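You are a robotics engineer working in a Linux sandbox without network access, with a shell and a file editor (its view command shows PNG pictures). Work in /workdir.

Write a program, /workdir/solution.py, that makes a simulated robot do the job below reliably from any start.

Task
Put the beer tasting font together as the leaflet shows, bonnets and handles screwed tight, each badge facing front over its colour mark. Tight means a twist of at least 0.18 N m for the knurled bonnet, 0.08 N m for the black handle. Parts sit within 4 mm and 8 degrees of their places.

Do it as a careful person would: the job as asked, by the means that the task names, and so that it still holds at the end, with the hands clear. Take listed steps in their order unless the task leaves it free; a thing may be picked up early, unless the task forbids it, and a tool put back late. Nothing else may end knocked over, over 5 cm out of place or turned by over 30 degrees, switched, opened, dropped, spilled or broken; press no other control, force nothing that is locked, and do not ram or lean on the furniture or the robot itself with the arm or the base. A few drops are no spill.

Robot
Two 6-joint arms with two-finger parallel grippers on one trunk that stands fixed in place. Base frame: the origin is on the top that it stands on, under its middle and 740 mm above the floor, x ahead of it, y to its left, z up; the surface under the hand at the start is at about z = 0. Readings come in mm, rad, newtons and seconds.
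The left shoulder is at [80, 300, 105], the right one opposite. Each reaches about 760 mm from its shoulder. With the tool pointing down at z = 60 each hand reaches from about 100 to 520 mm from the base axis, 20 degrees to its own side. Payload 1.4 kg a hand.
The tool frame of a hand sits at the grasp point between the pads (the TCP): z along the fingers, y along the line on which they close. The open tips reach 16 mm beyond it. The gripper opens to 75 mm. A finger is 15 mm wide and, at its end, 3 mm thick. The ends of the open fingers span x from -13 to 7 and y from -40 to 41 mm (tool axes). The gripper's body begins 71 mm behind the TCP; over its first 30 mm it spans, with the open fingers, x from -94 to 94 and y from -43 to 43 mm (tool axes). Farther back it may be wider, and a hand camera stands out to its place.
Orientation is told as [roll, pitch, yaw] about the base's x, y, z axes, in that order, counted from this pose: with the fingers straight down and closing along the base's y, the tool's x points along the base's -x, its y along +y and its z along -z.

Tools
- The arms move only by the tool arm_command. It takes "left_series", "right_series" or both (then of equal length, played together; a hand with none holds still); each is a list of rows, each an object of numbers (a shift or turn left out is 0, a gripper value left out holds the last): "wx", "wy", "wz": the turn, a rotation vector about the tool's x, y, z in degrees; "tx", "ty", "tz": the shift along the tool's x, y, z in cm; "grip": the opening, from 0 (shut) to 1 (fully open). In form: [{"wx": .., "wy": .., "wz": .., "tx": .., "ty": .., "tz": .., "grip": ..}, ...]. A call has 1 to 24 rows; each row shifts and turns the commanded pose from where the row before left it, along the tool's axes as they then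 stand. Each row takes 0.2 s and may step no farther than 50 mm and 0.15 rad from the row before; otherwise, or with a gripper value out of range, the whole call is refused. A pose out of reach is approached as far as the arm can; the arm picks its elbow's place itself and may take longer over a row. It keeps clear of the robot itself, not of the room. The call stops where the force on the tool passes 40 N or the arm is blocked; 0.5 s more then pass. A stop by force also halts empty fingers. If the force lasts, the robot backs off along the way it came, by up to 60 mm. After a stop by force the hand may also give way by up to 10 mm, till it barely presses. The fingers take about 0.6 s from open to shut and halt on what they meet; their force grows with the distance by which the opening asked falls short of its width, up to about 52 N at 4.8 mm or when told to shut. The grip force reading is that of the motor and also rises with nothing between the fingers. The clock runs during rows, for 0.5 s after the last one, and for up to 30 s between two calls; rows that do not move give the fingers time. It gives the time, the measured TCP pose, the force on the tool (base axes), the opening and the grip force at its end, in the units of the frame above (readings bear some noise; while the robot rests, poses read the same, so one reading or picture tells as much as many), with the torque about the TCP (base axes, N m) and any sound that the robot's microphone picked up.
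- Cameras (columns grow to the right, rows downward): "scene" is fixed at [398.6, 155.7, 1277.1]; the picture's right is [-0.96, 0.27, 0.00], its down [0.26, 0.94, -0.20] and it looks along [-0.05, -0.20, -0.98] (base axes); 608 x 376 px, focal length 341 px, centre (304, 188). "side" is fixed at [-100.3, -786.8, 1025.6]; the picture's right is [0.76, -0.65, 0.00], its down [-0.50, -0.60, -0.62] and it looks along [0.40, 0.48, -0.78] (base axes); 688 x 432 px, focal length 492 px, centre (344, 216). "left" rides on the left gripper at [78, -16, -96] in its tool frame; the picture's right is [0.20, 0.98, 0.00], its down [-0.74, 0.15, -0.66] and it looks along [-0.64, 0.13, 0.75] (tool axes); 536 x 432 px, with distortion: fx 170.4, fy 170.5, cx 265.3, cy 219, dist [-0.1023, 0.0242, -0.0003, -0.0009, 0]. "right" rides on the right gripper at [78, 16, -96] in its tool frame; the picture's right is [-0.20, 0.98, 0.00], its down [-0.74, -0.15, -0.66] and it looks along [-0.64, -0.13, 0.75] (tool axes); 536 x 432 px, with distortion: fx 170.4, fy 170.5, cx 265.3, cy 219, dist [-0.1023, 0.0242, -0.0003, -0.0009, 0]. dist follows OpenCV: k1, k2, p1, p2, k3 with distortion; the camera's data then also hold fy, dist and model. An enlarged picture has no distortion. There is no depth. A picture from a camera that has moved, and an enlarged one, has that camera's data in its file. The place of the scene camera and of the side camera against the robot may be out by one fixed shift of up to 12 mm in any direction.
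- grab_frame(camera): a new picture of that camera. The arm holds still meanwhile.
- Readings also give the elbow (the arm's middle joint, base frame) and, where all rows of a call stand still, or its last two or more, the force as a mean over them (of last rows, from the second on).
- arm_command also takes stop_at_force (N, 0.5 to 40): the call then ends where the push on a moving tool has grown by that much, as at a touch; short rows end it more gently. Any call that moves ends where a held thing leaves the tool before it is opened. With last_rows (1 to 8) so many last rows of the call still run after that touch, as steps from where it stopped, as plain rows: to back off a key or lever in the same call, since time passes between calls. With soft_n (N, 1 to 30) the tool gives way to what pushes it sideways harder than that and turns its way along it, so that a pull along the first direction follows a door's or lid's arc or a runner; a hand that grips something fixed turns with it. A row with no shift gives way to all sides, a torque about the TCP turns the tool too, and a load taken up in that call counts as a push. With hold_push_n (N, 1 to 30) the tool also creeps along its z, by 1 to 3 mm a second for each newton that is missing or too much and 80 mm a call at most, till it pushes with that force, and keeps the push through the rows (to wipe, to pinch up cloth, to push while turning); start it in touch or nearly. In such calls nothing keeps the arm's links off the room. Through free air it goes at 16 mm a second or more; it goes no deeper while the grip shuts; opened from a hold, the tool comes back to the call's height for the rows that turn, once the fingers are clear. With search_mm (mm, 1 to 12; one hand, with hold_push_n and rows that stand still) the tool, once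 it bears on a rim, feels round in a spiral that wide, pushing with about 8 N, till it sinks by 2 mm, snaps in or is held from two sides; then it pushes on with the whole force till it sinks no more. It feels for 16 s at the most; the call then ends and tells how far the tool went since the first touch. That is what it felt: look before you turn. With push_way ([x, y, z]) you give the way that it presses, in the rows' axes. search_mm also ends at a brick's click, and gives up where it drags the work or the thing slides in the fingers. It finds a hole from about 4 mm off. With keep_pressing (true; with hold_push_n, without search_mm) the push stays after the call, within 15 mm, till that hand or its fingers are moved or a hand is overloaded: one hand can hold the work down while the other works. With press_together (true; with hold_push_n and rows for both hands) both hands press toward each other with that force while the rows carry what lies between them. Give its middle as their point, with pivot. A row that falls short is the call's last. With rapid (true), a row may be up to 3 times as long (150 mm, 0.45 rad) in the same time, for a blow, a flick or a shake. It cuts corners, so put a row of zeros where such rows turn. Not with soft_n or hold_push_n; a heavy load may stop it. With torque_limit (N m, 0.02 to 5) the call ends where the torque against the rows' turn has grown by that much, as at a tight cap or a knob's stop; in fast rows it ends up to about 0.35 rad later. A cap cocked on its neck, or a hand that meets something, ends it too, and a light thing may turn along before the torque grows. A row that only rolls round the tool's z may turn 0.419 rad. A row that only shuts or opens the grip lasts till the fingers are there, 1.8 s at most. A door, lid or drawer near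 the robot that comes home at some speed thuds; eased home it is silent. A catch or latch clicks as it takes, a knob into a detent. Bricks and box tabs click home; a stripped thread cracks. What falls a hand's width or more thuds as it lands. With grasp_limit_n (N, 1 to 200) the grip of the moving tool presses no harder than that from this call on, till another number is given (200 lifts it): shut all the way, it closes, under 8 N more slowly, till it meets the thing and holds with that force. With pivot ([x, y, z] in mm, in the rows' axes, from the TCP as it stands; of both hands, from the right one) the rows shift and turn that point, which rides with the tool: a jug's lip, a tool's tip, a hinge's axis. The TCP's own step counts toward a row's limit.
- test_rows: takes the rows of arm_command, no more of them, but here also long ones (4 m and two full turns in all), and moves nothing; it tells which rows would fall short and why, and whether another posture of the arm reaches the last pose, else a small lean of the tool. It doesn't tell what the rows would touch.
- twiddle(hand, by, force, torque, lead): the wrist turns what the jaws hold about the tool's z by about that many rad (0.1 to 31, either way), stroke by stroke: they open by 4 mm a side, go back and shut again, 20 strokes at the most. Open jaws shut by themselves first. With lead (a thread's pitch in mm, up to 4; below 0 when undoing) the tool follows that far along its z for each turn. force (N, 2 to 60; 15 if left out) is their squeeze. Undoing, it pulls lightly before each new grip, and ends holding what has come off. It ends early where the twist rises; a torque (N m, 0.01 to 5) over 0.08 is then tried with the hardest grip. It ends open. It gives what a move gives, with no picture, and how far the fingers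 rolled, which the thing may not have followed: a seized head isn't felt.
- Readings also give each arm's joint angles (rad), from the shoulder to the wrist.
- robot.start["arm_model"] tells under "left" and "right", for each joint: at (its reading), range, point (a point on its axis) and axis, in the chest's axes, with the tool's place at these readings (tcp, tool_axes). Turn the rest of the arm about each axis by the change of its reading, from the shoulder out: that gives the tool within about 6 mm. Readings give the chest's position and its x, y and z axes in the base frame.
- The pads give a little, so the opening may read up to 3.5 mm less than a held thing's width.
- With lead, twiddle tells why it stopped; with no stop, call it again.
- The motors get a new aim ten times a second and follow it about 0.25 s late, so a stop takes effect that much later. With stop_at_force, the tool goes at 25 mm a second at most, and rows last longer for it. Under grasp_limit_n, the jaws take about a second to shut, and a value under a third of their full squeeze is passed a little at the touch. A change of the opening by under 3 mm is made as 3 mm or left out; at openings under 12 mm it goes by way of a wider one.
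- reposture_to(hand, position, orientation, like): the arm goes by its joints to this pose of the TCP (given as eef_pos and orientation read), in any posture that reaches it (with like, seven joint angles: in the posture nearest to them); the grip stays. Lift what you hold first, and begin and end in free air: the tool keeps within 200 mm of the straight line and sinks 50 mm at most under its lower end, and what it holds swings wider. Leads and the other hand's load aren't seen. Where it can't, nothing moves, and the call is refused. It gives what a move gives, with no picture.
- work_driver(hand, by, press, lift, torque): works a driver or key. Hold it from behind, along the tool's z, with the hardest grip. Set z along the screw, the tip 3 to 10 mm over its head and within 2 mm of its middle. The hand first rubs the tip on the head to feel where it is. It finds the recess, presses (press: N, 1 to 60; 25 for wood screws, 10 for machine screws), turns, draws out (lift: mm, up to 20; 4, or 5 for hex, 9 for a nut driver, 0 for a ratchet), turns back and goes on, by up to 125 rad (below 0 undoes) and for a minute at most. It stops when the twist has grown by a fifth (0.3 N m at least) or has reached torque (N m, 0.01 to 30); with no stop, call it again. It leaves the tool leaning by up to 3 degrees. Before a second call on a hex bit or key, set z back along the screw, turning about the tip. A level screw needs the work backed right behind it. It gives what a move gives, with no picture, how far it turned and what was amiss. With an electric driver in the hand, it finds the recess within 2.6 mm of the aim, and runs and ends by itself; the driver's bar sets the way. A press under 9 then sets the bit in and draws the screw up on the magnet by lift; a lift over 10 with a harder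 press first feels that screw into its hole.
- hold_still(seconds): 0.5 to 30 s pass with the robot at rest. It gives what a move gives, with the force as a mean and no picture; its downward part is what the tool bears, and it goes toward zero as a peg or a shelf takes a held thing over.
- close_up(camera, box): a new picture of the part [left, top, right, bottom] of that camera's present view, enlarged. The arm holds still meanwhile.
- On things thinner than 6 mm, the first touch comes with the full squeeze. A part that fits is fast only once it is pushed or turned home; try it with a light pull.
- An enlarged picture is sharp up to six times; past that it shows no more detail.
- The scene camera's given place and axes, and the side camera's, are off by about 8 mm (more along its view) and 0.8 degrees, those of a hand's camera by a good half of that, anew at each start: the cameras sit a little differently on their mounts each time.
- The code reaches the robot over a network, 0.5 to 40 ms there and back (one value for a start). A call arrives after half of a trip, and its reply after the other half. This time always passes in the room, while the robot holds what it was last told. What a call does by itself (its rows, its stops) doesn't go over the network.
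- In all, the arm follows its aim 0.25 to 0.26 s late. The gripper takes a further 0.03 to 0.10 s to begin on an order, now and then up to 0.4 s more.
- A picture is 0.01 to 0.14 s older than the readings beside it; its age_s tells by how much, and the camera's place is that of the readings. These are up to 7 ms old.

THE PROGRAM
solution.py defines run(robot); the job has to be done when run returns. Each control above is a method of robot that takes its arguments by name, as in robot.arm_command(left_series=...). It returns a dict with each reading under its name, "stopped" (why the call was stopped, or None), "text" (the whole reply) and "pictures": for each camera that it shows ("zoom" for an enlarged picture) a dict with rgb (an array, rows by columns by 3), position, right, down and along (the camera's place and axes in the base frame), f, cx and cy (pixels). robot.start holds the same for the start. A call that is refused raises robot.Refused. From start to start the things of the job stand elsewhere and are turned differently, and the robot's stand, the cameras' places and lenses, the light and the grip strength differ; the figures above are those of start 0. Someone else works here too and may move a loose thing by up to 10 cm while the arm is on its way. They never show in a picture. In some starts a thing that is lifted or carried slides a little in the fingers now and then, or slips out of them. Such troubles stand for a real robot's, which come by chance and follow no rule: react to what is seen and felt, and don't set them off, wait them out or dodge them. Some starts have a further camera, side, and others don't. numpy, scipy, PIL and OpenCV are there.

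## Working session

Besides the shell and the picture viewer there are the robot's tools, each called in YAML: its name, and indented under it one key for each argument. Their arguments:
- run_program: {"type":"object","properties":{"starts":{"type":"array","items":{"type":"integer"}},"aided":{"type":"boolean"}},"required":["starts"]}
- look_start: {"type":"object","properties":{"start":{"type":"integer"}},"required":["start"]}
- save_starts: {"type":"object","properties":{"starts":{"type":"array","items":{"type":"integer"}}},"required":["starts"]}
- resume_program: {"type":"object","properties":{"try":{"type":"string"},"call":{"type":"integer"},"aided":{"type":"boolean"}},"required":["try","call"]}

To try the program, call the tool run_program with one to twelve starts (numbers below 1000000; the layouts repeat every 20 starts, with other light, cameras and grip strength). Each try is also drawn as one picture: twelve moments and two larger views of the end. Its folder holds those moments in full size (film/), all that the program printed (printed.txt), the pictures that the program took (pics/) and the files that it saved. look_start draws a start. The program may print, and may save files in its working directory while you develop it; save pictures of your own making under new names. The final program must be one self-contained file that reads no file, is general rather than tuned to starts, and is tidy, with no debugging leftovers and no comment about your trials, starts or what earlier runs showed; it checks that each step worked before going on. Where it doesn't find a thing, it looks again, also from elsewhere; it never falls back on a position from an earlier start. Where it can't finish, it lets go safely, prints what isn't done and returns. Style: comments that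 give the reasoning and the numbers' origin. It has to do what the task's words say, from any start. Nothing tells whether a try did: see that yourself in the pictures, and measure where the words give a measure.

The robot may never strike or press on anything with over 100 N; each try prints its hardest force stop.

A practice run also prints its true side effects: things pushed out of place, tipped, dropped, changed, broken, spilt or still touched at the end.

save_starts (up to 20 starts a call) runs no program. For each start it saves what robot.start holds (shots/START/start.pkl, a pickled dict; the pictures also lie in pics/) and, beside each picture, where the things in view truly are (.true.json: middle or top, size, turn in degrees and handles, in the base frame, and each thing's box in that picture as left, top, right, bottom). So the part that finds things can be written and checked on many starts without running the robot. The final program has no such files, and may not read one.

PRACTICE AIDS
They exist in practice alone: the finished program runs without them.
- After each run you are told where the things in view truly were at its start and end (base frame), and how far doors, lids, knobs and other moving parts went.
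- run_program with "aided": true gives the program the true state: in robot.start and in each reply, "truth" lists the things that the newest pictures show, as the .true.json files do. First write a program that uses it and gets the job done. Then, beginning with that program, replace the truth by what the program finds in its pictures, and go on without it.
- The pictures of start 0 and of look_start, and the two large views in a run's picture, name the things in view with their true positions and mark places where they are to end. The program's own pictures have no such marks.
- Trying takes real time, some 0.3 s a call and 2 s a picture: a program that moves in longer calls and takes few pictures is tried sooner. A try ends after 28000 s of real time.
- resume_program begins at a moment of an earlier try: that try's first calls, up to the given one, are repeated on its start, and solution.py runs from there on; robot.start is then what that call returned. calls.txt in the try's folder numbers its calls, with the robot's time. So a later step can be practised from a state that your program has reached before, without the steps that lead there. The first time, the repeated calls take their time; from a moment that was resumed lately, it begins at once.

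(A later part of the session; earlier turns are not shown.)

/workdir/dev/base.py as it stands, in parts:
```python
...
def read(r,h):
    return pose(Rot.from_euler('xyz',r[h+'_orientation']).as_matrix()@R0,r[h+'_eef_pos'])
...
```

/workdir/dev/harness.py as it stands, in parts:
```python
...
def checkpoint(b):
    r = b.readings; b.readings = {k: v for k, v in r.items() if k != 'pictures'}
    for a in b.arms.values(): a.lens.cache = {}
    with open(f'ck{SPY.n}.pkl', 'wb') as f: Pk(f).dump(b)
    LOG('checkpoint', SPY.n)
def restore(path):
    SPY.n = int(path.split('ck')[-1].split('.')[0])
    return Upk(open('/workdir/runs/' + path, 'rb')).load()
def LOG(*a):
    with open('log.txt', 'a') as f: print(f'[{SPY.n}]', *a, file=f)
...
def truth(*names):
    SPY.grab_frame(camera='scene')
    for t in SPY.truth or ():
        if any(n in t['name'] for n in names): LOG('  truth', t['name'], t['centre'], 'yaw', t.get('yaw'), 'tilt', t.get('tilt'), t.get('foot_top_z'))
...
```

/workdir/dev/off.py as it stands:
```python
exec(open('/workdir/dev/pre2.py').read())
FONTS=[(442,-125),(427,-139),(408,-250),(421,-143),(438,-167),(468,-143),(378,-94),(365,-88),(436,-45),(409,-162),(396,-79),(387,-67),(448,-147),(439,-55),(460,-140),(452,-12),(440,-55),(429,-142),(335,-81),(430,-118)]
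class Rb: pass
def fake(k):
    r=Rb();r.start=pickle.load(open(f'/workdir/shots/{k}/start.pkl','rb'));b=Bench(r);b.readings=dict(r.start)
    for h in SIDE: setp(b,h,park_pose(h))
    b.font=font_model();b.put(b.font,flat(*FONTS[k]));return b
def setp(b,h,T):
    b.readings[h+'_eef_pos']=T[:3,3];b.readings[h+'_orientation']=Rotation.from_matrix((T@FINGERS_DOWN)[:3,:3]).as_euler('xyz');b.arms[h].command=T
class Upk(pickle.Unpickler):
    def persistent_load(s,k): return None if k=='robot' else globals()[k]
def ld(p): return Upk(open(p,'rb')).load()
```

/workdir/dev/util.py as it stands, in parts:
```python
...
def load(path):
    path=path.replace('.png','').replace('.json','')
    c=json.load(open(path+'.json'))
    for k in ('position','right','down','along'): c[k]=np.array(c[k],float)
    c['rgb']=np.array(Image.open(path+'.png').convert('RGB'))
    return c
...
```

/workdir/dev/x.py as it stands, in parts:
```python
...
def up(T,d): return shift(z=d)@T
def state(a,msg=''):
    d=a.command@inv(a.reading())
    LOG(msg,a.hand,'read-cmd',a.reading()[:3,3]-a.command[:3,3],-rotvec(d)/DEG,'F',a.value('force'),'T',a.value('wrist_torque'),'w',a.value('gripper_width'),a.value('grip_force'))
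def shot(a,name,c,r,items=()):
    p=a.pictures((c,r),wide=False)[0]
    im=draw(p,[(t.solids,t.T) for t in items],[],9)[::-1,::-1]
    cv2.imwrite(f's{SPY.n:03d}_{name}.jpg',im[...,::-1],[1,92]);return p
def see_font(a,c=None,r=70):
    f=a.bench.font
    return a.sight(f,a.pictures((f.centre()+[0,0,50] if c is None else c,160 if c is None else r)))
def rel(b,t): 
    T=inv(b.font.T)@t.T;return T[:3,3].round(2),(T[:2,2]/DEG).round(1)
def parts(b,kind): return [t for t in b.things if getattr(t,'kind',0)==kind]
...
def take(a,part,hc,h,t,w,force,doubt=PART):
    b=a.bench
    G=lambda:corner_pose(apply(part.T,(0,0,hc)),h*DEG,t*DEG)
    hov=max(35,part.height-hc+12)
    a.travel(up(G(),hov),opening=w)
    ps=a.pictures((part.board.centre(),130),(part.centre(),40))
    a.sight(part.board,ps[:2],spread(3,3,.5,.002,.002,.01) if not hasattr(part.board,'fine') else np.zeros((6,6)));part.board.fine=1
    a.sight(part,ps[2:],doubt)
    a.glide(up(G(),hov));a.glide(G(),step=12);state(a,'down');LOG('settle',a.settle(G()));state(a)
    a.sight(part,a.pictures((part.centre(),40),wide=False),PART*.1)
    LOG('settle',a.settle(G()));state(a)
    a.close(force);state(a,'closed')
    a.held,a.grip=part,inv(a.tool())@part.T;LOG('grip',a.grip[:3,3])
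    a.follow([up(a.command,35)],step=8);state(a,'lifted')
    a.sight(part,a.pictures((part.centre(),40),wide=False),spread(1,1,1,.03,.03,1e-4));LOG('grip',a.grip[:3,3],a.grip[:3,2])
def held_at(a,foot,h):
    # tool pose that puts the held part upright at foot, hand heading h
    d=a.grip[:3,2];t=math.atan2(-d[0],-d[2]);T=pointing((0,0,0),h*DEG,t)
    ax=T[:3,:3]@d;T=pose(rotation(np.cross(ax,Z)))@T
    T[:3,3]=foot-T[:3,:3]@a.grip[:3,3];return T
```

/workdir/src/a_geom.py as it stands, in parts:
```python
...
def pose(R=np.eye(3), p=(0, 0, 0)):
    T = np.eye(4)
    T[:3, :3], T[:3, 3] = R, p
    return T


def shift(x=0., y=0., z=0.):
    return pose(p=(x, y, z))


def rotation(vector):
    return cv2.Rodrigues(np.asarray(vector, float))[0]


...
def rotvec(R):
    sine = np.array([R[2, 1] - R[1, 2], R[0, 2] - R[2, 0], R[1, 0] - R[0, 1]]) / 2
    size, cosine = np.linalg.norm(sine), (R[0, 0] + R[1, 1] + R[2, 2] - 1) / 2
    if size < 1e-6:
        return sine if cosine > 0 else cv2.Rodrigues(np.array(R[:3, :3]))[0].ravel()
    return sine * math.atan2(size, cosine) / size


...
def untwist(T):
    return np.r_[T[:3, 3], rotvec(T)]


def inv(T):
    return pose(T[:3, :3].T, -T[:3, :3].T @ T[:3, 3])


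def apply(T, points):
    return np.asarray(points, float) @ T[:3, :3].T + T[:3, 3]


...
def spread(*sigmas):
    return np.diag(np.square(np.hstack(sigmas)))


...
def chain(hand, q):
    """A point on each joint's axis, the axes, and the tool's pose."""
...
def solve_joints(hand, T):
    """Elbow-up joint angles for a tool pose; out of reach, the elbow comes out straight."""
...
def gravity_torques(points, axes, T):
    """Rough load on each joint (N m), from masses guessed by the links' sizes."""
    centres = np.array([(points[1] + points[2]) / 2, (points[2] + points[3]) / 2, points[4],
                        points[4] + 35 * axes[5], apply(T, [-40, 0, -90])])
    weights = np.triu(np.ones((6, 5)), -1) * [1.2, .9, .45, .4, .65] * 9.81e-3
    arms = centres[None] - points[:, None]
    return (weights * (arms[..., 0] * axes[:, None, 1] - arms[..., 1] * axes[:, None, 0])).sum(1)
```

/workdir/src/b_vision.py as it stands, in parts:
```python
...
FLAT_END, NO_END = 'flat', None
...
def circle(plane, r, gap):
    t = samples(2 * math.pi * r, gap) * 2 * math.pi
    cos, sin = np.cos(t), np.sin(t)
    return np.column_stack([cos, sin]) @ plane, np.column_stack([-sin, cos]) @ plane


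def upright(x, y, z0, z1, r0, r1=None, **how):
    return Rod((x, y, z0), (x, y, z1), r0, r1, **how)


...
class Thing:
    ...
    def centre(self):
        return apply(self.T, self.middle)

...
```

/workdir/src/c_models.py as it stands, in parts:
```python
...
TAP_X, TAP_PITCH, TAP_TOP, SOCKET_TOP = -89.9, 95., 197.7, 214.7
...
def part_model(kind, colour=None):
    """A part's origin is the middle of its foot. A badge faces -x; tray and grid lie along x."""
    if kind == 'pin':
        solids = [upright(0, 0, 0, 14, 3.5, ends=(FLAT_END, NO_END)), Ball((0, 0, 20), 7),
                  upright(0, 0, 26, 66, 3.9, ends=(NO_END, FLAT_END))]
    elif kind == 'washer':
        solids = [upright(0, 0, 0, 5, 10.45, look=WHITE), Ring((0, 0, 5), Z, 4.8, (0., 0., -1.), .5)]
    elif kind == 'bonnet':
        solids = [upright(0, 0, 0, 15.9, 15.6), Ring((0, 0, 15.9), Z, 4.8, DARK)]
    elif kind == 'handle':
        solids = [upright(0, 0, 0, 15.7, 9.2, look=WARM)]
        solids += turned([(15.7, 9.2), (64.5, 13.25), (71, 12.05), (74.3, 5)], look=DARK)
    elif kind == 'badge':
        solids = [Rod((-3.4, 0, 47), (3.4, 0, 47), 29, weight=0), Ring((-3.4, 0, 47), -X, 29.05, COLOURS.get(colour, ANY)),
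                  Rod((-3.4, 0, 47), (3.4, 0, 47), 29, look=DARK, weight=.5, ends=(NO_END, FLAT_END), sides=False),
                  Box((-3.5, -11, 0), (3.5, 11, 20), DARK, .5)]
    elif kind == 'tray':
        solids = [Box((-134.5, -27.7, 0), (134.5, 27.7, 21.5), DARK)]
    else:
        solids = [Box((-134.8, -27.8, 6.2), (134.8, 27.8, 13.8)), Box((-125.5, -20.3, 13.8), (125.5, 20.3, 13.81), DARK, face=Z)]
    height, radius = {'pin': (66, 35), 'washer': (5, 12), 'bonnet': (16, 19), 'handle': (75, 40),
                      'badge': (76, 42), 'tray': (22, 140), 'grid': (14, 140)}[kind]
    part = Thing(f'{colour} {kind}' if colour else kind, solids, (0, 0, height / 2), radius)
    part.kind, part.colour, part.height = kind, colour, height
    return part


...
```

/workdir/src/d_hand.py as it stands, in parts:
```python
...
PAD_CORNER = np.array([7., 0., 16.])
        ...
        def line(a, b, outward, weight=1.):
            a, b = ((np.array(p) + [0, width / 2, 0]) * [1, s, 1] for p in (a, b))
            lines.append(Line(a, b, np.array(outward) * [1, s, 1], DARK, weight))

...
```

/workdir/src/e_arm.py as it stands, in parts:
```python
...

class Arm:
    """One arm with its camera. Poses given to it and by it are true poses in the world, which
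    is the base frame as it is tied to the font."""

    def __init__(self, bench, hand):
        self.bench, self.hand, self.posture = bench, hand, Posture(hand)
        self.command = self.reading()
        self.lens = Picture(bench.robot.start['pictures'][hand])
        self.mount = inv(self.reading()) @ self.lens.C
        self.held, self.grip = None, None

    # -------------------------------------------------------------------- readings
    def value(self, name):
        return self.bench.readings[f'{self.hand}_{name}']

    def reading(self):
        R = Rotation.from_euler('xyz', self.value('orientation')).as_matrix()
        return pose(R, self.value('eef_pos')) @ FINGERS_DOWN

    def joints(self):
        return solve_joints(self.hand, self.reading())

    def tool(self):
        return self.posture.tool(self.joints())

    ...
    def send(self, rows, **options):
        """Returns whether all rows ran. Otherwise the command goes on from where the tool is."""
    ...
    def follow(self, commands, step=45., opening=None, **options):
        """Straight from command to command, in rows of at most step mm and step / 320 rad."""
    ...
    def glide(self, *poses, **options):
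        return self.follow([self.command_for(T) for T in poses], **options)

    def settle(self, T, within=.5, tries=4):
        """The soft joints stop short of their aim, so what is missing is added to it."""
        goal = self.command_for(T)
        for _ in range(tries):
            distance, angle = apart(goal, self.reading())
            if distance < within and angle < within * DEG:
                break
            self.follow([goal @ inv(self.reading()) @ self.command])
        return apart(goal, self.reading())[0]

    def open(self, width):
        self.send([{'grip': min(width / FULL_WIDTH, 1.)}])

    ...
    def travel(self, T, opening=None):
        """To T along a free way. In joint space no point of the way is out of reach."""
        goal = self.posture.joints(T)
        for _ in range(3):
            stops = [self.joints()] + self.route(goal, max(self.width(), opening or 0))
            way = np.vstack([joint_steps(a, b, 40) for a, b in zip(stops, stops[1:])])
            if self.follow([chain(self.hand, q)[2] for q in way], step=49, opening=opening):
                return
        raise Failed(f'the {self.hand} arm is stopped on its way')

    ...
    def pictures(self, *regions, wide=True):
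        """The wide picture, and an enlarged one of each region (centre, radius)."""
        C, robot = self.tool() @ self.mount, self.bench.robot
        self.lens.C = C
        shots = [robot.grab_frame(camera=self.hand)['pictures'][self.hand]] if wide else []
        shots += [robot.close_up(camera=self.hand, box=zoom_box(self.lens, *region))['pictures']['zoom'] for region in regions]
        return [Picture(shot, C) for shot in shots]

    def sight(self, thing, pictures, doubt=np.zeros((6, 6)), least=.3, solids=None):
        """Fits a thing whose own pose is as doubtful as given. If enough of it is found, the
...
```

View /tmp/a.png

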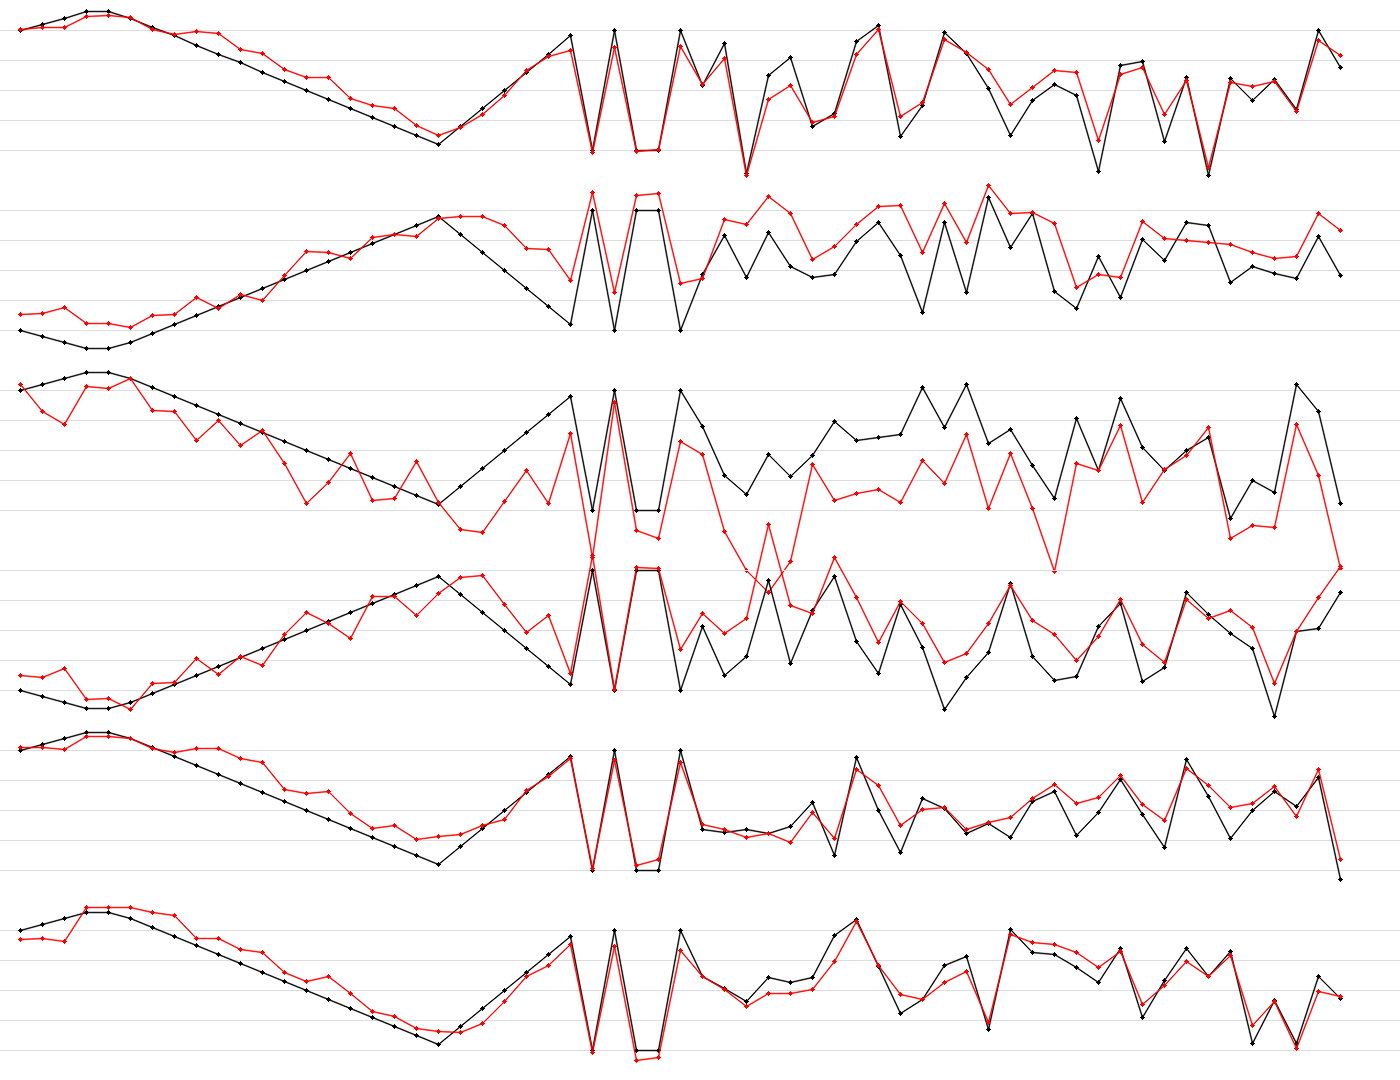

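```bash
cd /workdir; cat > /tmp/t.py <<'E'
exec(open('dev/off.py').read())
D=pickle.load(open('runs/013_start0/servo.pkl','rb'))
C=pickle.load(open('runs/013_start0/calls.pkl','rb'))
r=C[1][3];q0=np.delete(r['left_joint angles'],2)-D[0][2];print(q0)
np.set_printoptions(precision=1)
for d,q,j,F in D[:36]:
    A=chain('left',q0+d)[2];B=chain('left',q0+q)[2]
    print(A[:3,3]-chain('left',q0)[2][:3,3],B[:3,3]-A[:3,3],rotvec(B@inv(A))*1e3,(q-d)*1e3,F,np.abs(q-j).max()*1e3//1)
print(C[5][3]['text']);print([round(c[3]['clock'],2) for c in C[:12]])
E
python /tmp/t.py
```

```text
[-0.9   0.34  0.82  1.16 -0.05 -0.15]
[4.4 5.1 4.6] [-0.1 -0.2 -3.5] [6.9 9.6 1.6] [ 0.1  5.1  1.7  4.7  0.8 -3.3] [-1.2, 1.1, -2.6] 1760.0
[4.8 5.6 5.1] [ 0.1 -1.  -1. ] [1.6 4.8 3. ] [-1.1  7.6 -9.2  6.  -1.2 -4.8] [-3.6, 2.3, -5.0] 1759.0
[5.3 6.2 5.5] [-0.3 -1.5 -1.3] [3.6 7.  4.8] [ -3.3  11.6 -15.3  11.2  -4.   -7.7] [-1.0, 0.4, -2.8] 1759.0
[5.7 6.7 6. ] [ 0.7 -1.3 -2.3] [ 6.1  2.2 -1.2] [-1.4  8.3 -4.9  2.7 -1.6  1.5] [-1.9, 1.9, -2.9] 1751.0
[5.7 6.7 6. ] [ 0.7 -1.2 -2.2] [ 6.1  2.2 -1.2] [-1.2  8.3 -5.4  3.2 -1.5  1.6] [-0.3, -1.2, -1.0] 1751.0
[5.3 6.2 5.5] [ 1.1 -1.  -1.6] [ 3.4 -0.7 -2. ] [ 0.1  4.7 -0.2 -2.4 -0.2  3.4] [0.6, -2.1, 1.4] 1752.0
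[4.6 5.4 4.8] [ 0.4 -0.8 -0.3] [ 3.6 -2.  -3.8] [-1.   5.9 -7.8  3.3 -0.5  4.7] [2.1, -1.4, 2.0] 1760.0
[4.  4.6 4.2] [ 0.7 -0.4  0.4] [ 1.5 -4.  -5. ] [ 0.4  3.2 -5.2  0.4  1.3  6.7] [1.0, -1.3, 2.3] 1762.0
[3.3 3.8 3.5] [1.3 0.3 0.8] [-1.5  1.2 -1.2] [  4.4   6.  -12.    5.5   5.4   2.3] [-2.4, 3.7, -3.5] 1762.0
[2.7 3.1 2.8] [1.7 0.8 1.4] [-5.4 -1.9 -3.1] [ 6.7 -0.7 -2.1 -2.8  8.6  5.1] [-1.0, 3.5, -3.1] 1762.0
[2.  2.3 2.1] [1.  0.3 2.2] [-6.3 -2.3 -4.4] [ 4.6  0.7 -7.4  0.3  8.1  4.4] [0.8, -0.5, 2.3] 1773.0
[1.3 1.5 1.4] [1.2 0.7 2.4] [-8.4 -4.2 -5.6] [ 6.  -4.1  0.6 -6.  10.   6.4] [0.6, -0.7, 3.7] 1776.0
[0.7 0.8 0.7] [1.1 0.5 1.8] [-4.  -2.4 -0.9] [ 3.8  1.2 -7.4  1.4  3.8  2.7] [-1.1, 2.9, -2.7] 1787.0
[0. 0. 0.] [ 1.4 -0.   2.6] [-5.4 -2.3 -1.8] [  4.    6.1 -17.8   5.8   5.4   2.8] [-1.9, 2.3, -3.7] 1793.0
[-0.7 -0.8 -0.7] [2.2 0.5 1.5] [-4.6 -2.7 -4.6] [ 7.1  2.9 -7.7 -0.8  9.   7.4] [2.4, -0.9, 3.1] 1793.0
[-1.4 -1.5 -1.4] [ 1.4 -0.3  0.5] [-4.4 -3.9 -3.4] [ 3.3 -2.   4.8 -8.9  4.7  4.8] [7.3, -5.5, 8.0] 1805.0
[-2.  -2.3 -2.1] [1.2 0.6 1.6] [-3.4 -1.8  0.4] [ 3.7  1.8 -7.8  2.   2.9  1.8] [4.7, -4.3, 5.3] 1811.0
[-2.7 -3.  -2.8] [1.5 0.7 1.6] [-5.4 -1.2 -1.3] [ 5.7 -0.  -4.2 -1.   6.7  3.1] [1.1, -1.4, 1.8] 1814.0
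[-3.4 -3.8 -3.5] [ 1.  -0.1 -0.7] [-3.4  0.  -2.1] [  3.2  -3.8  11.1 -10.1   5.3   2.2] [2.8, -3.1, 3.6] 1823.0
[-4.1 -4.5 -4.1] [ 0.6 -0.8  1. ] [-6.6 -0.8 -6.8] [ 2.9 -0.7  0.3 -5.7  9.3  4.3] [0.1, 1.7, -1.9] 1831.0
[-2.7 -3.  -2.8] [-0.3 -1.2  1.7] [-5.2  1.2 -1.7] [ -0.6   5.7 -14.4   5.4   3.7  -2.2] [-1.1, 2.0, -3.7] 1825.0
[-1.4 -1.5 -1.4] [-0.5 -1.6  0.5] [-0.9  4.9  0.7] [ -2.1  11.7 -21.4  12.2   1.   -5.2] [-1.5, 0.5, 0.0] 1817.0
[0. 0. 0.] [ 0.9 -2.  -1.7] [4.2 4.1 2.8] [ -2.   14.7 -17.3   8.5  -3.1  -3.7] [-5.0, 5.2, -7.3] 1806.0
[1.3 1.5 1.4] [ 1.4 -1.7 -2. ] [3.  4.5 1.1] [  0.5  13.  -12.8   5.1   0.6  -1.6] [1.1, -3.7, 2.9] 1787.0
[2.7 3.1 2.8] [ 0.8 -1.8 -0.4] [3.1 5.4 2.1] [ -1.   18.9 -29.7  16.8  -0.8  -3.7] [2.8, -5.5, 3.6] 1779.0
[4.  4.6 4.2] [ 0.1 -3.6 -2.5] [ 3.5  4.7 -2.4] [ -4.9  14.6 -12.5   3.7  -0.9  -2.7] [4.6, -4.4, 7.2] 1774.0
[-4.6 -5.  -4.6] [ 0.1 -1.1  2.1] [-4.7 -2.2 -0.7] [ -0.9   5.9 -15.8   4.9   0.6  -0.9] [-3.5, 6.9, -8.6] 1843.0
[4.4 5.1 4.6] [-0.  -3.6 -4.1] [5.5 6.8 0.4] [-5.8 12.6 -4.   0.2 -3.4 -5.5] [2.9, -4.2, 5.4] 1773.0
[-4.6 -5.  -4.6] [ 0.2 -1.3  0.1] [-3.3  1.8  0.9] [-0.5  4.8 -6.7  0.7  1.4 -3.4] [-4.1, 7.8, -9.8] 1840.0
[-4.6 -5.  -4.6] [ 0.4 -1.5  0.8] [-5.6  1.1 -0.6] [ 0.3  5.4 -9.5  0.5  3.6 -2.5] [-2.2, 2.5, -3.3] 1840.0
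[4.4 5.1 4.6] [-0.7 -2.3 -2.7] [7.4 9.2 2.4] [ -5.4  15.4 -17.2  13.6  -4.1  -6.9] [1.1, -1.8, 2.2] 1772.0
[ 0.9  2.  -2.2] [-0.5  0.5  3.2] [-5.5 -3.3 -0.9] [ 0.5 -1.4 -9.2  4.2  1.6  0.3] [0.9, 1.0, -0.2] 1797.0
[10.1  0.9  0.2] [-2.4 -0.9  2. ] [ 0.1  1.1 -5.5] [ -5.    5.5 -18.7  13.9   0.9  -0.2] [-2.8, 4.3, -6.7] 1779.0
[-8.3 -8.7  7.7] [ 1.4 -1.7 -1. ] [4.5 2.8 2.7] [ -0.6  17.9 -25.3  12.8  -2.8  -1.8] [-3.7, 6.9, -9.6] 1857.0
[ 2.5  2.9 -7.3] [-2.6 -3.1  7.9] [-14.8  -6.5  -4.5] [ -8.1  11.9 -46.   18.8   0.2  -5.5] [2.3, -3.2, 6.0] 1807.0
[6.4 1.6 4.3] [-2.1 -3.  -0.8] [ 7.2  4.9 -2.6] [ -9.3  17.7 -28.1  19.3  -5.4  -4. ] [5.8, -6.2, 7.8] 1797.0
clock: 133.8
left_eef_pos: [351.4, -50.5, 314.5]
left_orientation: [-0.108, -0.836, -0.693]
left_force: [-0.3, -1.2, -1.0]
left_mean force: [0.83, -1.25, 1.08]
left_wrist_torque: [0.0, 0.0, 0.04]
left_gripper_width: 29.6
left_grip_force: 0.0
left_joint angles: [0.876, 0.328, 0.0, 0.834, 1.138, 1.6, 0.122]
left_elbow: [127.1, 219.0, 355.1]
right_eef_pos: [255.8, -110.9, 251.3]
right_orientation: [0.002, -0.881, 0.695]
right_force: [0.3, 0.9, -0.4]
right_mean force: [0.16, -0.02, -0.26]
right_wrist_torque: [0.0, 0.03, 0.0]
right_gripper_width: 75.1
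right_grip_force: 0.0
right_joint angles: [0.808, -0.532, 0.0, 1.911, 0.883, 1.656, 0.072]
right_elbow: [-19.1, -382.0, 333.0]
left joints allow a turn about the tool's z of: [2.269, -1.92]
chest position: [-0.1, 0.1, 104.9]
chest axes: [[1.0, 0.0, 0.0], [0.0, 1.0, 0.0], [0.0, 0.0, 1.0]]
[130.1, 130.8, 131.6, 132.3, 133.0, 133.8, 134.5, 135.2, 135.9, 136.7, 137.4, 138.1]
```

```bash
cd /workdir; cat > dev/e10.py <<'E'
def experiment(robot):
    b=restore('012_start0/ck96.pkl');L,R=b.arms['left'],b.arms['right']
    L.follow([up(L.command,40)],step=10);a=L;T0=a.command.copy()
    np.set_printoptions(precision=1)
    def rep(m):
        LOG(m,a.reading()[:3,3]-a.command[:3,3],(a.joints()-solve_joints('left',a.command))*1e3,a.value('force'))
    rep('0')
    for k in range(4): a.follow([up(a.command,.002)]);rep('tiny')
    for k in range(6): a.follow([up(a.command,-.2)]);rep('.2')
    for k in range(2): a.send([{}]*10);rep('still')
    for st in (10,1,.42):
        for k in range(3):
            a.follow([T0]);a.follow([up(T0,-10)],step=st);rep(f'down{st}')
    for k in range(3):
        a.follow([T0]);a.follow([up(T0,-10)],step=2,stop_at_force=35);rep('saf')
    G=up(T0,-10);q=solve_joints('left',G)
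    for k in range(4):
        a.follow([T0]);a.follow([chain('left',q+np.array([1,1,-2,1,1,1])*.012*(-1)**(i//2)*(1-(i//2)/9))[2] for i in range(20)]);rep('dither')
    for k in range(3):
        a.follow([T0]);a.follow([G],step=2,soft_n=30);rep('soft')
E
./mk dev/x.py dev/e10.py
```

```text
(no output)
```

resume_program:
  try: "012_start0"
  call: 96

```text
start 0: the program ran to its end; ended at 210 s after 51 calls; force stops 0; side effects: none; picture: runs/014_start0/film.png
truly, at the start (base frame, mm): ball pin middle [359.0, 50.0, 43.0], turned -86.0 degrees; nylon washer middle [357.0, 95.0, 21.0], turned -86.0 degrees; yellow beer badge middle [338.0, -428.0, 48.0], turned -89.0 degrees; ball pin middle [434.0, 55.0, 43.0], turned -86.0 degrees; nylon washer middle [432.0, 100.0, 21.0], turned -86.0 degrees; blue beer badge middle [413.0, -427.0, 48.0], turned -89.0 degrees; ball pin middle [509.0, 60.0, 43.0], turned -86.0 degrees; nylon washer middle [506.0, 105.0, 21.0], turned -86.0 degrees; red beer badge middle [263.0, -429.0, 48.0], turned -89.0 degrees; narrow drip tray middle [361.0, 325.0, 11.0], turned 136.0 degrees; drip grid middle [372.0, -618.0, 7.0], turned -114.0 degrees; knurled bonnet middle [354.0, 139.0, 18.0], turned -86.0 degrees; black handle middle [262.0, -356.0, 48.0], turned -89.0 degrees; knurled bonnet middle [411.0, 161.0, 18.0], turned -167.0 degrees; black handle middle [337.0, -355.0, 48.0], turned -89.0 degrees; knurled bonnet middle [504.0, 149.0, 18.0], turned -86.0 degrees
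truly, at the end (base frame, mm): ball pin middle [355.0, -55.0, 205.0], turned -101.0 degrees; nylon washer middle [357.0, 95.0, 21.0], turned -86.0 degrees; yellow beer badge middle [338.0, -428.0, 48.0], turned -89.0 degrees; ball pin middle [434.0, 55.0, 43.0], turned -86.0 degrees; nylon washer middle [432.0, 100.0, 21.0], turned -86.0 degrees; blue beer badge middle [413.0, -427.0, 48.0], turned -89.0 degrees; ball pin middle [509.0, 60.0, 43.0], turned -86.0 degrees; nylon washer middle [506.0, 105.0, 21.0], turned -86.0 degrees; red beer badge middle [263.0, -429.0, 48.0], turned -89.0 degrees; narrow drip tray middle [361.0, 325.0, 11.0], turned 136.0 degrees; drip grid middle [372.0, -618.0, 7.0], turned -114.0 degrees; knurled bonnet middle [354.0, 139.0, 18.0], turned -86.0 degrees; black handle middle [262.0, -356.0, 48.0], turned -89.0 degrees; knurled bonnet middle [411.0, 161.0, 18.0], turned -167.0 degrees; black handle middle [337.0, -355.0, 48.0], turned -89.0 degrees; knurled bonnet middle [504.0, 149.0, 18.0], turned -86.0 degrees
```

```bash
cd /workdir; cat runs/014_start0/log.txt
```

```text
[97] 0 [0.5 1.1 0.9] [ 3.7 -1.6 -1.1  1.2  4.4  2.6] [-4.0, 7.7, -9.3]
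[98] tiny [0.4 1.4 2.1] [ 3.8 -0.7 -7.4  4.5  4.2  3. ] [-2.2, 3.3, -3.2]
[99] tiny [0.4 1.4 2.1] [ 3.8 -0.8 -7.3  4.5  4.2  3. ] [-1.1, 2.6, -3.8]
[100] tiny [0.4 1.4 2.1] [ 3.8 -0.8 -7.3  4.5  4.2  3. ] [-2.4, 2.0, -3.2]
[101] tiny [0.4 1.4 2.1] [ 3.8 -0.8 -7.3  4.5  4.2  3. ] [-1.5, 2.5, -2.3]
[102] .2 [0.4 1.4 2.3] [  3.8   0.4 -10.1   6.1   4.2   3. ] [-1.6, 2.8, -3.3]
[103] .2 [0.4 1.4 2.6] [  4.3   1.8 -13.8   8.2   5.6   3.4] [-0.2, 0.5, -0.2]
[104] .2 [1.2 1.1 2. ] [  5.1   5.4 -17.    8.9   5.3   3.8] [-1.8, 1.8, -2.4]
[105] .2 [1.2 1.1 2.2] [  5.1   6.5 -19.8  10.6   5.3   3.8] [-1.4, 2.5, -3.1]
[106] .2 [1.2 1.1 2.4] [  5.1   7.6 -22.5  12.2   5.3   3.8] [-2.1, 1.9, -2.6]
[107] .2 [1.1 0.9 2.5] [  4.5   8.8 -24.8  13.4   4.9   3.4] [0.0, -1.6, 1.5]
[108] still [1.1 0.9 2.3] [  4.5   7.6 -21.9  11.7   4.9   3.4] [0.3, -0.9, 1.6]
[109] still [1.1 0.9 2.2] [  4.5   7.  -20.5  10.8   4.9   3.4] [0.5, 0.2, 1.1]
[111] down10 [ 1.2 -0.9 -2.2] [  1.6  24.6 -35.7  26.    2.5   0.8] [-2.9, 5.0, -5.7]
[113] down10 [ 2.5 -0.9 -3.2] [  4.5  22.7 -27.2  18.1   4.7   2.2] [3.4, -4.6, 6.6]
[115] down10 [ 2.6 -1.4 -4.6] [  3.9  19.2 -15.1   9.5   4.3   1.8] [3.4, -4.3, 5.2]
[117] down1 [ 2.4 -0.1 -1.6] [  5.1  16.8 -22.7  14.5   3.5   0.7] [1.5, -2.0, 2.5]
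[119] down1 [ 2.2 -1.4 -2. ] [  3.   20.1 -25.6  14.    3.4   0.6] [3.9, -3.8, 5.8]
[121] down1 [ 3.2 -0.  -1.1] [  7.4  20.9 -31.1  18.4   5.7   0.9] [5.5, -6.8, 7.3]
[123] down0.42 [ 3.4 -1.3 -1.5] [  5.2  26.2 -37.1  19.5   3.6   0.8] [0.4, -2.4, 3.0]
[125] down0.42 [ 2.5 -1.4 -1.5] [  4.5  22.8 -31.9  17.3   6.5   1.7] [2.5, -2.9, 3.4]
[127] down0.42 [ 2.8 -2.2 -2. ] [  4.   28.8 -39.7  21.1   6.4   1. ] [2.1, -2.3, 3.3]
[129] saf [ 1.8 -2.6 -1.2] [  0.8  23.6 -33.2  15.9   3.5  -0.6] [1.5, -1.9, 2.2]
[131] saf [ 2.7 -2.6 -2. ] [  2.7  26.8 -35.3  16.8   4.4  -0.3] [2.1, -1.9, 2.6]
[133] saf [ 1.6 -2.6 -3.6] [  0.8  19.3 -17.6   8.7   4.1  -1.2] [1.0, -2.3, 3.8]
[135] dither [ 1.2 -3.5 -1.1] [ -1.5  16.8 -19.9   4.3   3.1  -1.3] [1.1, -1.1, 2.6]
[137] dither [ 1.3 -2.9  0.5] [ -3.1  16.2 -24.8   6.8  -3.9  -1.1] [-0.8, 0.8, -1.6]
[139] dither [ 1.7 -2.7  2. ] [ -1.   19.  -34.6  11.2  -0.9  -1.4] [0.1, -0.4, 0.7]
[141] dither [ 2.4 -2.6 -0.9] [  0.   22.8 -31.7  12.8  -1.9  -2. ] [1.8, -2.3, 2.7]
[143] soft [ 2.3 -2.8 -1.4] [ -0.2  26.6 -37.   17.4  -1.2  -1.3] [2.3, -2.1, 3.9]
[145] soft [ 3.1 -2.3 -1.8] [  1.4  25.9 -34.1  15.5  -2.   -0.2] [1.8, -2.1, 3.6]
[147] soft [ 3.9 -2.  -1.8] [  4.   30.7 -42.6  20.9   0.5   0.6] [3.1, -3.2, 3.9]
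```

```bash
cd /workdir; cat > dev/e10.py <<'E'
def experiment(robot):
    b=restore('012_start0/ck96.pkl');L,R=b.arms['left'],b.arms['right']
    L.follow([shift(-50,50,0)@L.command],step=10)
    D=[]
    for a in (L,R):
        q0=solve_joints(a.hand,a.command);LOG(q0)
        def go(d,step=45):
            a.follow([chain(a.hand,q0+d)[2]],step=step)
            D.append((d,a.joints()-q0,q0,a.value('force')))
        s=np.array([1,-1,1,-1,1,1])*.001
        for v in [20,22,24,26,24,21,18,15,12,9,6,3,0,-3,-6,-9,-12,-9,-6,-3,0,3,6,9,12,-20,20,-20,20]: go(s*v)
        rng=np.random.default_rng(0)
        for k in range(14): go(rng.normal(0,.015,6))
        for k in range(10): go(rng.normal(0,.015,6),2)
    pickle.dump(D,open('servo.pkl','wb'))
E
./mk dev/x.py dev/e10.py
cat > /tmp/t.py <<'E'
exec(open('dev/off.py').read())
D=pickle.load(open('runs/015_start0/servo.pkl','rb'))
c=np.array([d[0] for d in D])*1e3;q=np.array([d[1] for d in D])*1e3
im=np.full((1080,1700,3),255,np.uint8)
for k in range(6):
    for v in (-20,-10,0,10,20): cv2.line(im,(0,int(90+180*k-3*v)),(1700,int(90+180*k-3*v)),(220,220,220))
    for a,col in ((c,(0,0,0)),(q,(0,0,255))):
        P=np.column_stack([10+16*np.arange(len(a)),90+180*k-3*a[:,k]]).astype(np.int32);cv2.polylines(im,[P],False,col,1,cv2.LINE_AA)
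        for p in P: cv2.circle(im,tuple(map(int,p)),2,col,-1)
cv2.imwrite('/tmp/a.png',im)
E
```

```text
(no output)
```

resume_program:
  try: "012_start0"
  call: 96

```text
start 0: the program ran to its end; ended at 237 s after 107 calls; force stops 0; side effects: none; picture: runs/015_start0/film.png
truly, at the start (base frame, mm): ball pin middle [359.0, 50.0, 43.0], turned -86.0 degrees; nylon washer middle [357.0, 95.0, 21.0], turned -86.0 degrees; yellow beer badge middle [338.0, -428.0, 48.0], turned -89.0 degrees; ball pin middle [434.0, 55.0, 43.0], turned -86.0 degrees; nylon washer middle [432.0, 100.0, 21.0], turned -86.0 degrees; blue beer badge middle [413.0, -427.0, 48.0], turned -89.0 degrees; ball pin middle [509.0, 60.0, 43.0], turned -86.0 degrees; nylon washer middle [506.0, 105.0, 21.0], turned -86.0 degrees; red beer badge middle [263.0, -429.0, 48.0], turned -89.0 degrees; narrow drip tray middle [361.0, 325.0, 11.0], turned 136.0 degrees; drip grid middle [372.0, -618.0, 7.0], turned -114.0 degrees; knurled bonnet middle [354.0, 139.0, 18.0], turned -86.0 degrees; black handle middle [262.0, -356.0, 48.0], turned -89.0 degrees; knurled bonnet middle [411.0, 161.0, 18.0], turned -167.0 degrees; black handle middle [337.0, -355.0, 48.0], turned -89.0 degrees; knurled bonnet middle [504.0, 149.0, 18.0], turned -86.0 degrees
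truly, at the end (base frame, mm): ball pin middle [355.0, -55.0, 205.0], turned -101.0 degrees; nylon washer middle [357.0, 95.0, 21.0], turned -86.0 degrees; yellow beer badge middle [338.0, -428.0, 48.0], turned -89.0 degrees; ball pin middle [434.0, 55.0, 43.0], turned -86.0 degrees; nylon washer middle [432.0, 100.0, 21.0], turned -86.0 degrees; blue beer badge middle [413.0, -427.0, 48.0], turned -89.0 degrees; ball pin middle [509.0, 60.0, 43.0], turned -86.0 degrees; nylon washer middle [506.0, 105.0, 21.0], turned -86.0 degrees; red beer badge middle [263.0, -429.0, 48.0], turned -89.0 degrees; narrow drip tray middle [361.0, 325.0, 11.0], turned 136.0 degrees; drip grid middle [372.0, -618.0, 7.0], turned -114.0 degrees; knurled bonnet middle [354.0, 139.0, 18.0], turned -86.0 degrees; black handle middle [262.0, -356.0, 48.0], turned -89.0 degrees; knurled bonnet middle [411.0, 161.0, 18.0], turned -167.0 degrees; black handle middle [337.0, -355.0, 48.0], turned -89.0 degrees; knurled bonnet middle [504.0, 149.0, 18.0], turned -86.0 degrees
```

```bash
cd /workdir; cat runs/015_start0/log.txt; python /tmp/t.py
```

```text
[97] [-0.93 -0.03  1.4   0.95 -0.07 -0.17]
[150] [ 0.8  -0.53  1.91  0.88  0.08  0.07]
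```

View /tmp/a.png

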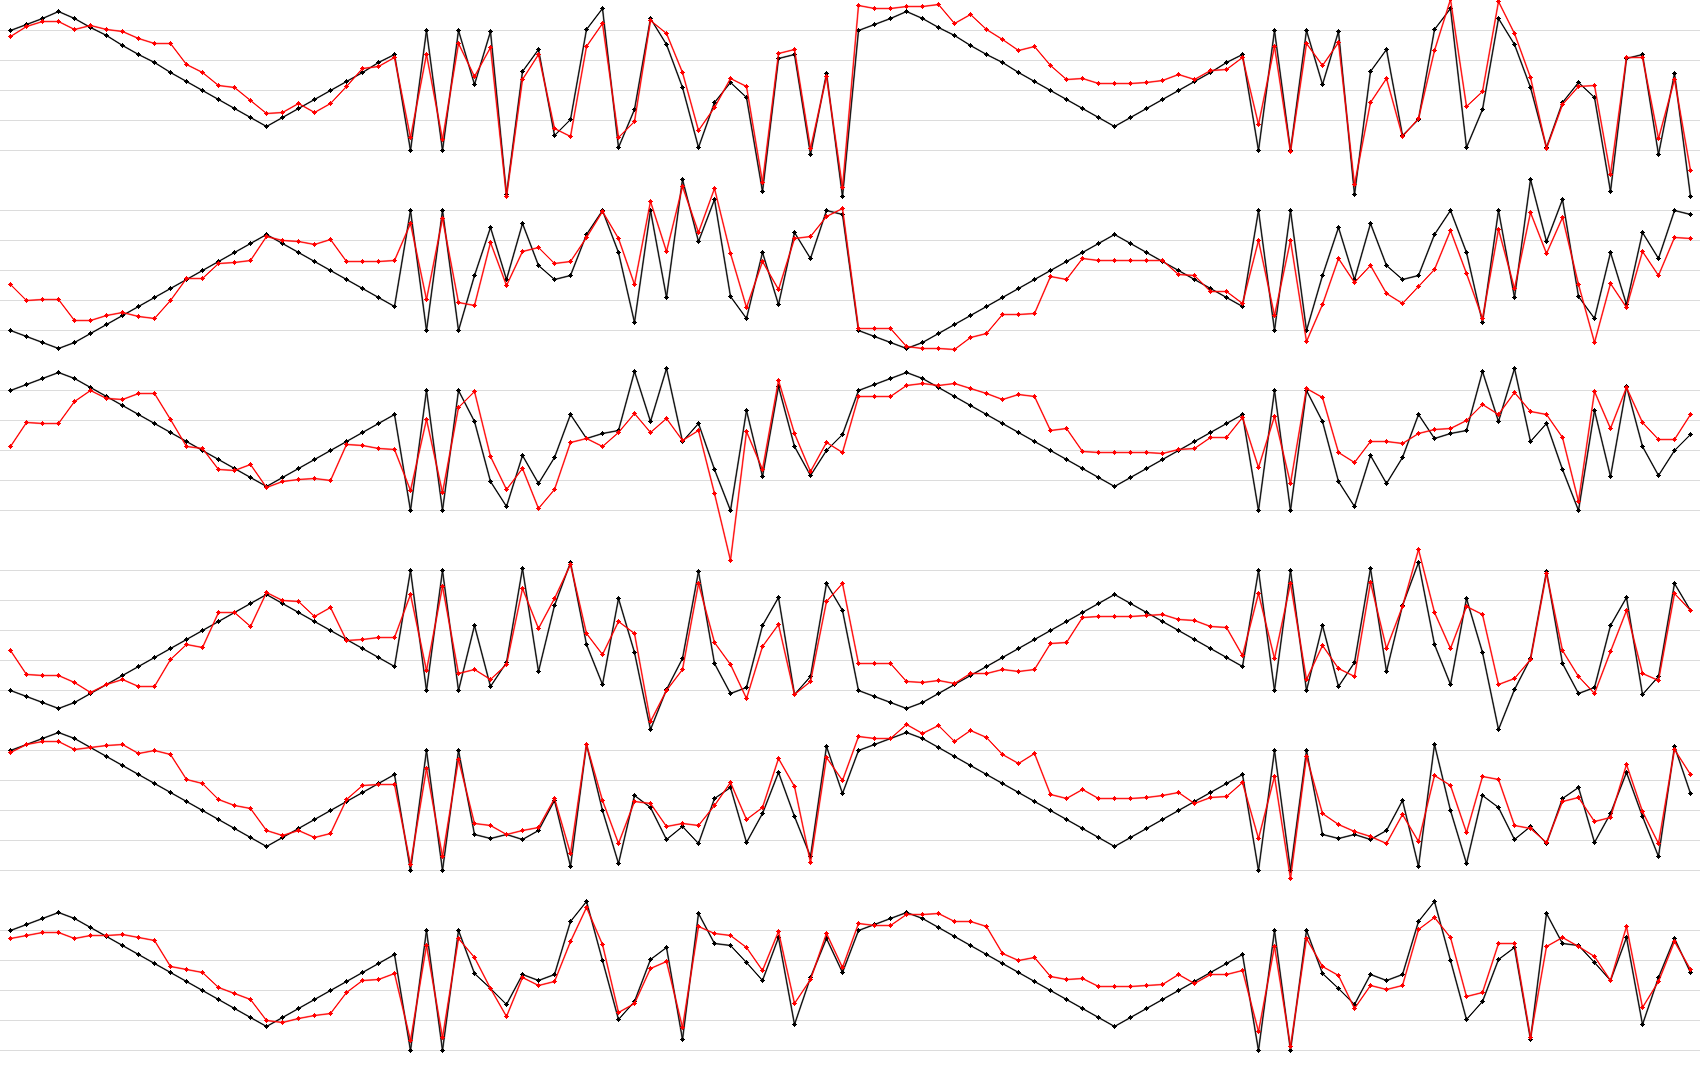

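```bash
cd /workdir; cat > /tmp/t.py <<'E'
exec(open('dev/off.py').read())
from scipy.optimize import minimize
D=pickle.load(open('runs/015_start0/servo.pkl','rb'))
for h,S in (('left',D[:53]),('right',D[53:])):
    c=np.array([d[0] for d in S])*1e3;q=np.array([d[1] for d in S])*1e3;q0=S[0][2];R=[];P=[]
    for j in range(6):
        def pred(p): return np.clip(q[:-1,j],c[1:,j]+p[0]-p[1],c[1:,j]+p[0]+p[1])
        p=minimize(lambda p:((pred(p)-q[1:,j])**2).mean(),[0,5],method='Nelder-Mead').x;R.append(q[1:,j]-pred(p));P.append(p)
    R=np.array(R).T;print(h,np.array(P).T,'\nres',R.std(0),'load',gravity_torques(*chain(h,q0)));print(np.corrcoef(R.T))
    T0=chain(h,q0)[2];E=np.array([untwist(inv(pose(rotation(q0[0]*Z),T0[:3,3]))@chain(h,q0+r/1e3)[2]@pose(T0[:3,:3].T@rotation(q0[0]*Z))) for r in R])*[1,1,1,1e3,1e3,1e3]
    print('cart small',E[:24].std(0),'big',E[24:42].std(0),'slow',E[42:].std(0),'lag1',[np.corrcoef(E[1:,k],E[:-1,k])[0,1].round(2) for k in range(3)])
E
python /tmp/t.py
```

```text
left [[ 0.88  3.09 -4.1   0.69  2.35 -0.01]
 [ 3.43  5.98  5.37  5.17  3.86  3.69]] 
res [2.23 3.71 5.35 4.06 2.8  2.42] load [0.   5.35 5.6  1.23 0.03 0.  ]
[[ 1.    0.16 -0.07 -0.11  0.67  0.37]
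 [ 0.16  1.   -0.73  0.47 -0.13 -0.06]
 [-0.07 -0.73  1.   -0.66  0.09  0.31]
 [-0.11  0.47 -0.66  1.   -0.22 -0.44]
 [ 0.67 -0.13  0.09 -0.22  1.    0.35]
 [ 0.37 -0.06  0.31 -0.44  0.35  1.  ]]
cart small [0.45 0.45 0.65 1.35 2.95 2.08] big [1.09 0.71 0.99 2.   3.19 2.3 ] slow [1.04 0.68 2.12 3.07 6.11 2.42] lag1 [np.float64(0.31), np.float64(0.23), np.float64(0.39)]
right [[ 2.35 -4.56  3.34  2.14  3.    1.47]
 [ 4.7   3.7   7.23  6.53  5.53  4.08]] 
res [3.69 3.27 3.43 3.18 3.84 3.32] load [ 0.    1.77  5.69  1.3  -0.03 -0.  ]
[[ 1.    0.32 -0.12  0.02  0.69  0.7 ]
 [ 0.32  1.   -0.68  0.33  0.08  0.14]
 [-0.12 -0.68  1.   -0.56  0.01 -0.16]
 [ 0.02  0.33 -0.56  1.   -0.03  0.15]
 [ 0.69  0.08  0.01 -0.03  1.    0.62]
 [ 0.7   0.14 -0.16  0.15  0.62  1.  ]]
cart small [0.36 0.37 0.46 1.4  2.77 2.3 ] big [0.73 1.15 0.94 2.51 4.25 3.29] slow [0.9  0.72 1.25 2.88 2.8  3.25] lag1 [np.float64(0.27), np.float64(0.34), np.float64(0.07)]
```

```bash
cd /workdir; python - <<'E'
s=open('/workdir/src/e_arm.py').read()
a=s.index("    def settle(");b=s.index("    def open(")
s=s[:a]+'''    def nudge(self, T, **options):
        """A short move to T that allows for the joints' friction: each joint stops PLAY short
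        of its aim, on top of an offset that drifts slowly and is learnt from move to move."""
        start, goal = self.joints(), self.posture.joints(T)
        aim = goal - self.drift + PLAY * np.clip((goal - start) / .002, -1, 1)
        done = self.follow([chain(self.hand, aim)[2]], **{'step': 8., **options})
        lag, way = self.joints() - aim, np.clip((self.joints() - start) / .001, -1, 1)
        seen = np.clip(self.drift, lag + PLAY * (2 * way.clip(0) - 1), lag + PLAY * (2 * way.clip(max=0) + 1))
        self.drift = (self.drift + .7 * (seen - self.drift)).clip(-.015, .015)
        return done

    def miss(self, T, point=PAD_CORNER):
        """By how much a point of the tool misses the place that it has at T."""
        return apply(self.tool(), point) - apply(T, point)

    def settle(self, T, within=.5, point=PAD_CORNER, tries=8):
        """Nudges till the point is so near its place sideways; height is half as critical."""
        for _ in range(tries):
            if np.linalg.norm(self.miss(T, point) * [1, 1, .5]) < within:
                break
            self.nudge(T)

'''+s[b:]
s=s.replace("        self.held, self.grip = None, None\n","        self.held, self.grip, self.drift = None, None, np.zeros(6)\n")
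s=s.replace('''        goal = self.posture.joints(T)
        for _ in range(3):''','''        goal, self.drift = self.posture.joints(T), np.zeros(6)
        for _ in range(3):''')
s=s.replace('''class Arm:''','''PLAY = np.array([4., 5., 6., 5.5, 4.5, 4.]) / 1000    # rad, from stepping each joint to and fro


class Arm:''')
open('/workdir/src/e_arm.py','w').write(s)
s=open('/workdir/src/c_models.py').read()
s=s.replace("upright(0, 0, 0, 14, 3.5, ends=(FLAT_END, NO_END))","upright(0, 0, 0, 14, 3, ends=(FLAT_END, NO_END))")
open('/workdir/src/c_models.py','w').write(s)
s=open('/workdir/dev/x.py').read()
s=s.replace("a.glide(G(),step=12);state(a,'down');LOG('settle',a.settle(G()));state(a)","a.nudge(G());settle(a,G(),1)").replace("    LOG('settle',a.settle(G()));state(a)\n","    settle(a,G())\n")
s+='''
def settle(a,T,within=.5,point=PAD_CORNER):
    ms=[a.miss(T,point)]
    while np.linalg.norm(ms[-1]*[1,1,.5])>within and len(ms)<9: a.nudge(T);ms.append(a.miss(T,point))
    LOG('settle',np.array([np.linalg.norm(m*[1,1,.5]) for m in ms]),ms[-1])
def fix(b):
    for a in b.arms.values():
        if not hasattr(a,'drift'): a.drift=np.zeros(6)
    return b,b.arms['left'],b.arms['right']
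def release(a,w,d=45):
    a.open(w);p=a.held;a.held=None;p.board=None;a.follow([up(a.command,d)],step=10)
'''
open('/workdir/dev/x.py','w').write(s)
E
cat > dev/e9.py <<'E'
def experiment(robot):
    b,L,R=fix(restore('012_start0/ck96.pkl'))
    tap=apply(b.font.T,(TAP_X,95,TAP_TOP))
    pin=parts(b,'pin')[0];pin.board=None;pin.T=b.font.T@shift(TAP_X,95,172)
    R.sight(pin,R.pictures((pin.centre(),45),wide=False),spread(1,1,1,.03,.03,1e-4));LOG('pin',rel(b,pin))
    w=parts(b,'washer')[0]
    take(L,w,-1.5,-30,45,34,15)
    checkpoint(b)
    L.travel(held_at(L,tap+60*Z,-45));see_font(L,tap)
    foot=L.grip[:3,3]
    settle(L,held_at(L,tap+44*Z,-45),.5,foot)
    see_font(L,tap,50);LOG('w',rel(b,w))
    shot(L,'L',tap+30*Z,40,[w]);shot(R,'R',tap+30*Z,40,[w])
    R.sight(w,R.pictures((w.centre(),25),wide=False),spread(1,1,1,.03,.03,1e-4));LOG('w',rel(b,w))
    settle(L,held_at(L,tap+43*Z,-45),.5,foot)
    checkpoint(b)
    for z in (38,30,20,10,3):
        L.nudge(held_at(L,tap+z*Z,-45));state(L,z);LOG(rel(b,w));shot(R,'R',tap+20*Z,35,[w])
    release(L,34,50);shot(R,'R',tap+10*Z,35);truth('washer')
    w.T=b.font.T@shift(TAP_X,95,198)
    checkpoint(b)
    w=parts(b,'bonnet')[0];pb=w.board
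    take(L,w,3,-30,45,46,20)
    checkpoint(b)
    L.travel(held_at(L,tap+60*Z,-10));see_font(L,tap)
    foot=L.grip[:3,3]
    settle(L,held_at(L,tap+44*Z,-10),.5,foot)
    see_font(L,tap,50);LOG('w',rel(b,w))
    shot(L,'L',tap+30*Z,40,[w]);shot(R,'R',tap+30*Z,40,[w])
    R.sight(w,R.pictures((w.centre(),25),wide=False),spread(1,1,1,.03,.03,1e-4));LOG('w',rel(b,w))
    checkpoint(b)
    for z in (33,28,20,10,3,0,-3,-6):
        L.nudge(held_at(L,tap+z*Z,-10));state(L,z);LOG(rel(b,w))
    shot(R,'R',tap+10*Z,35,[w]);truth('bonnet')
    checkpoint(b)
E
./mk dev/x.py dev/e9.py
```

```text
(no output)
```

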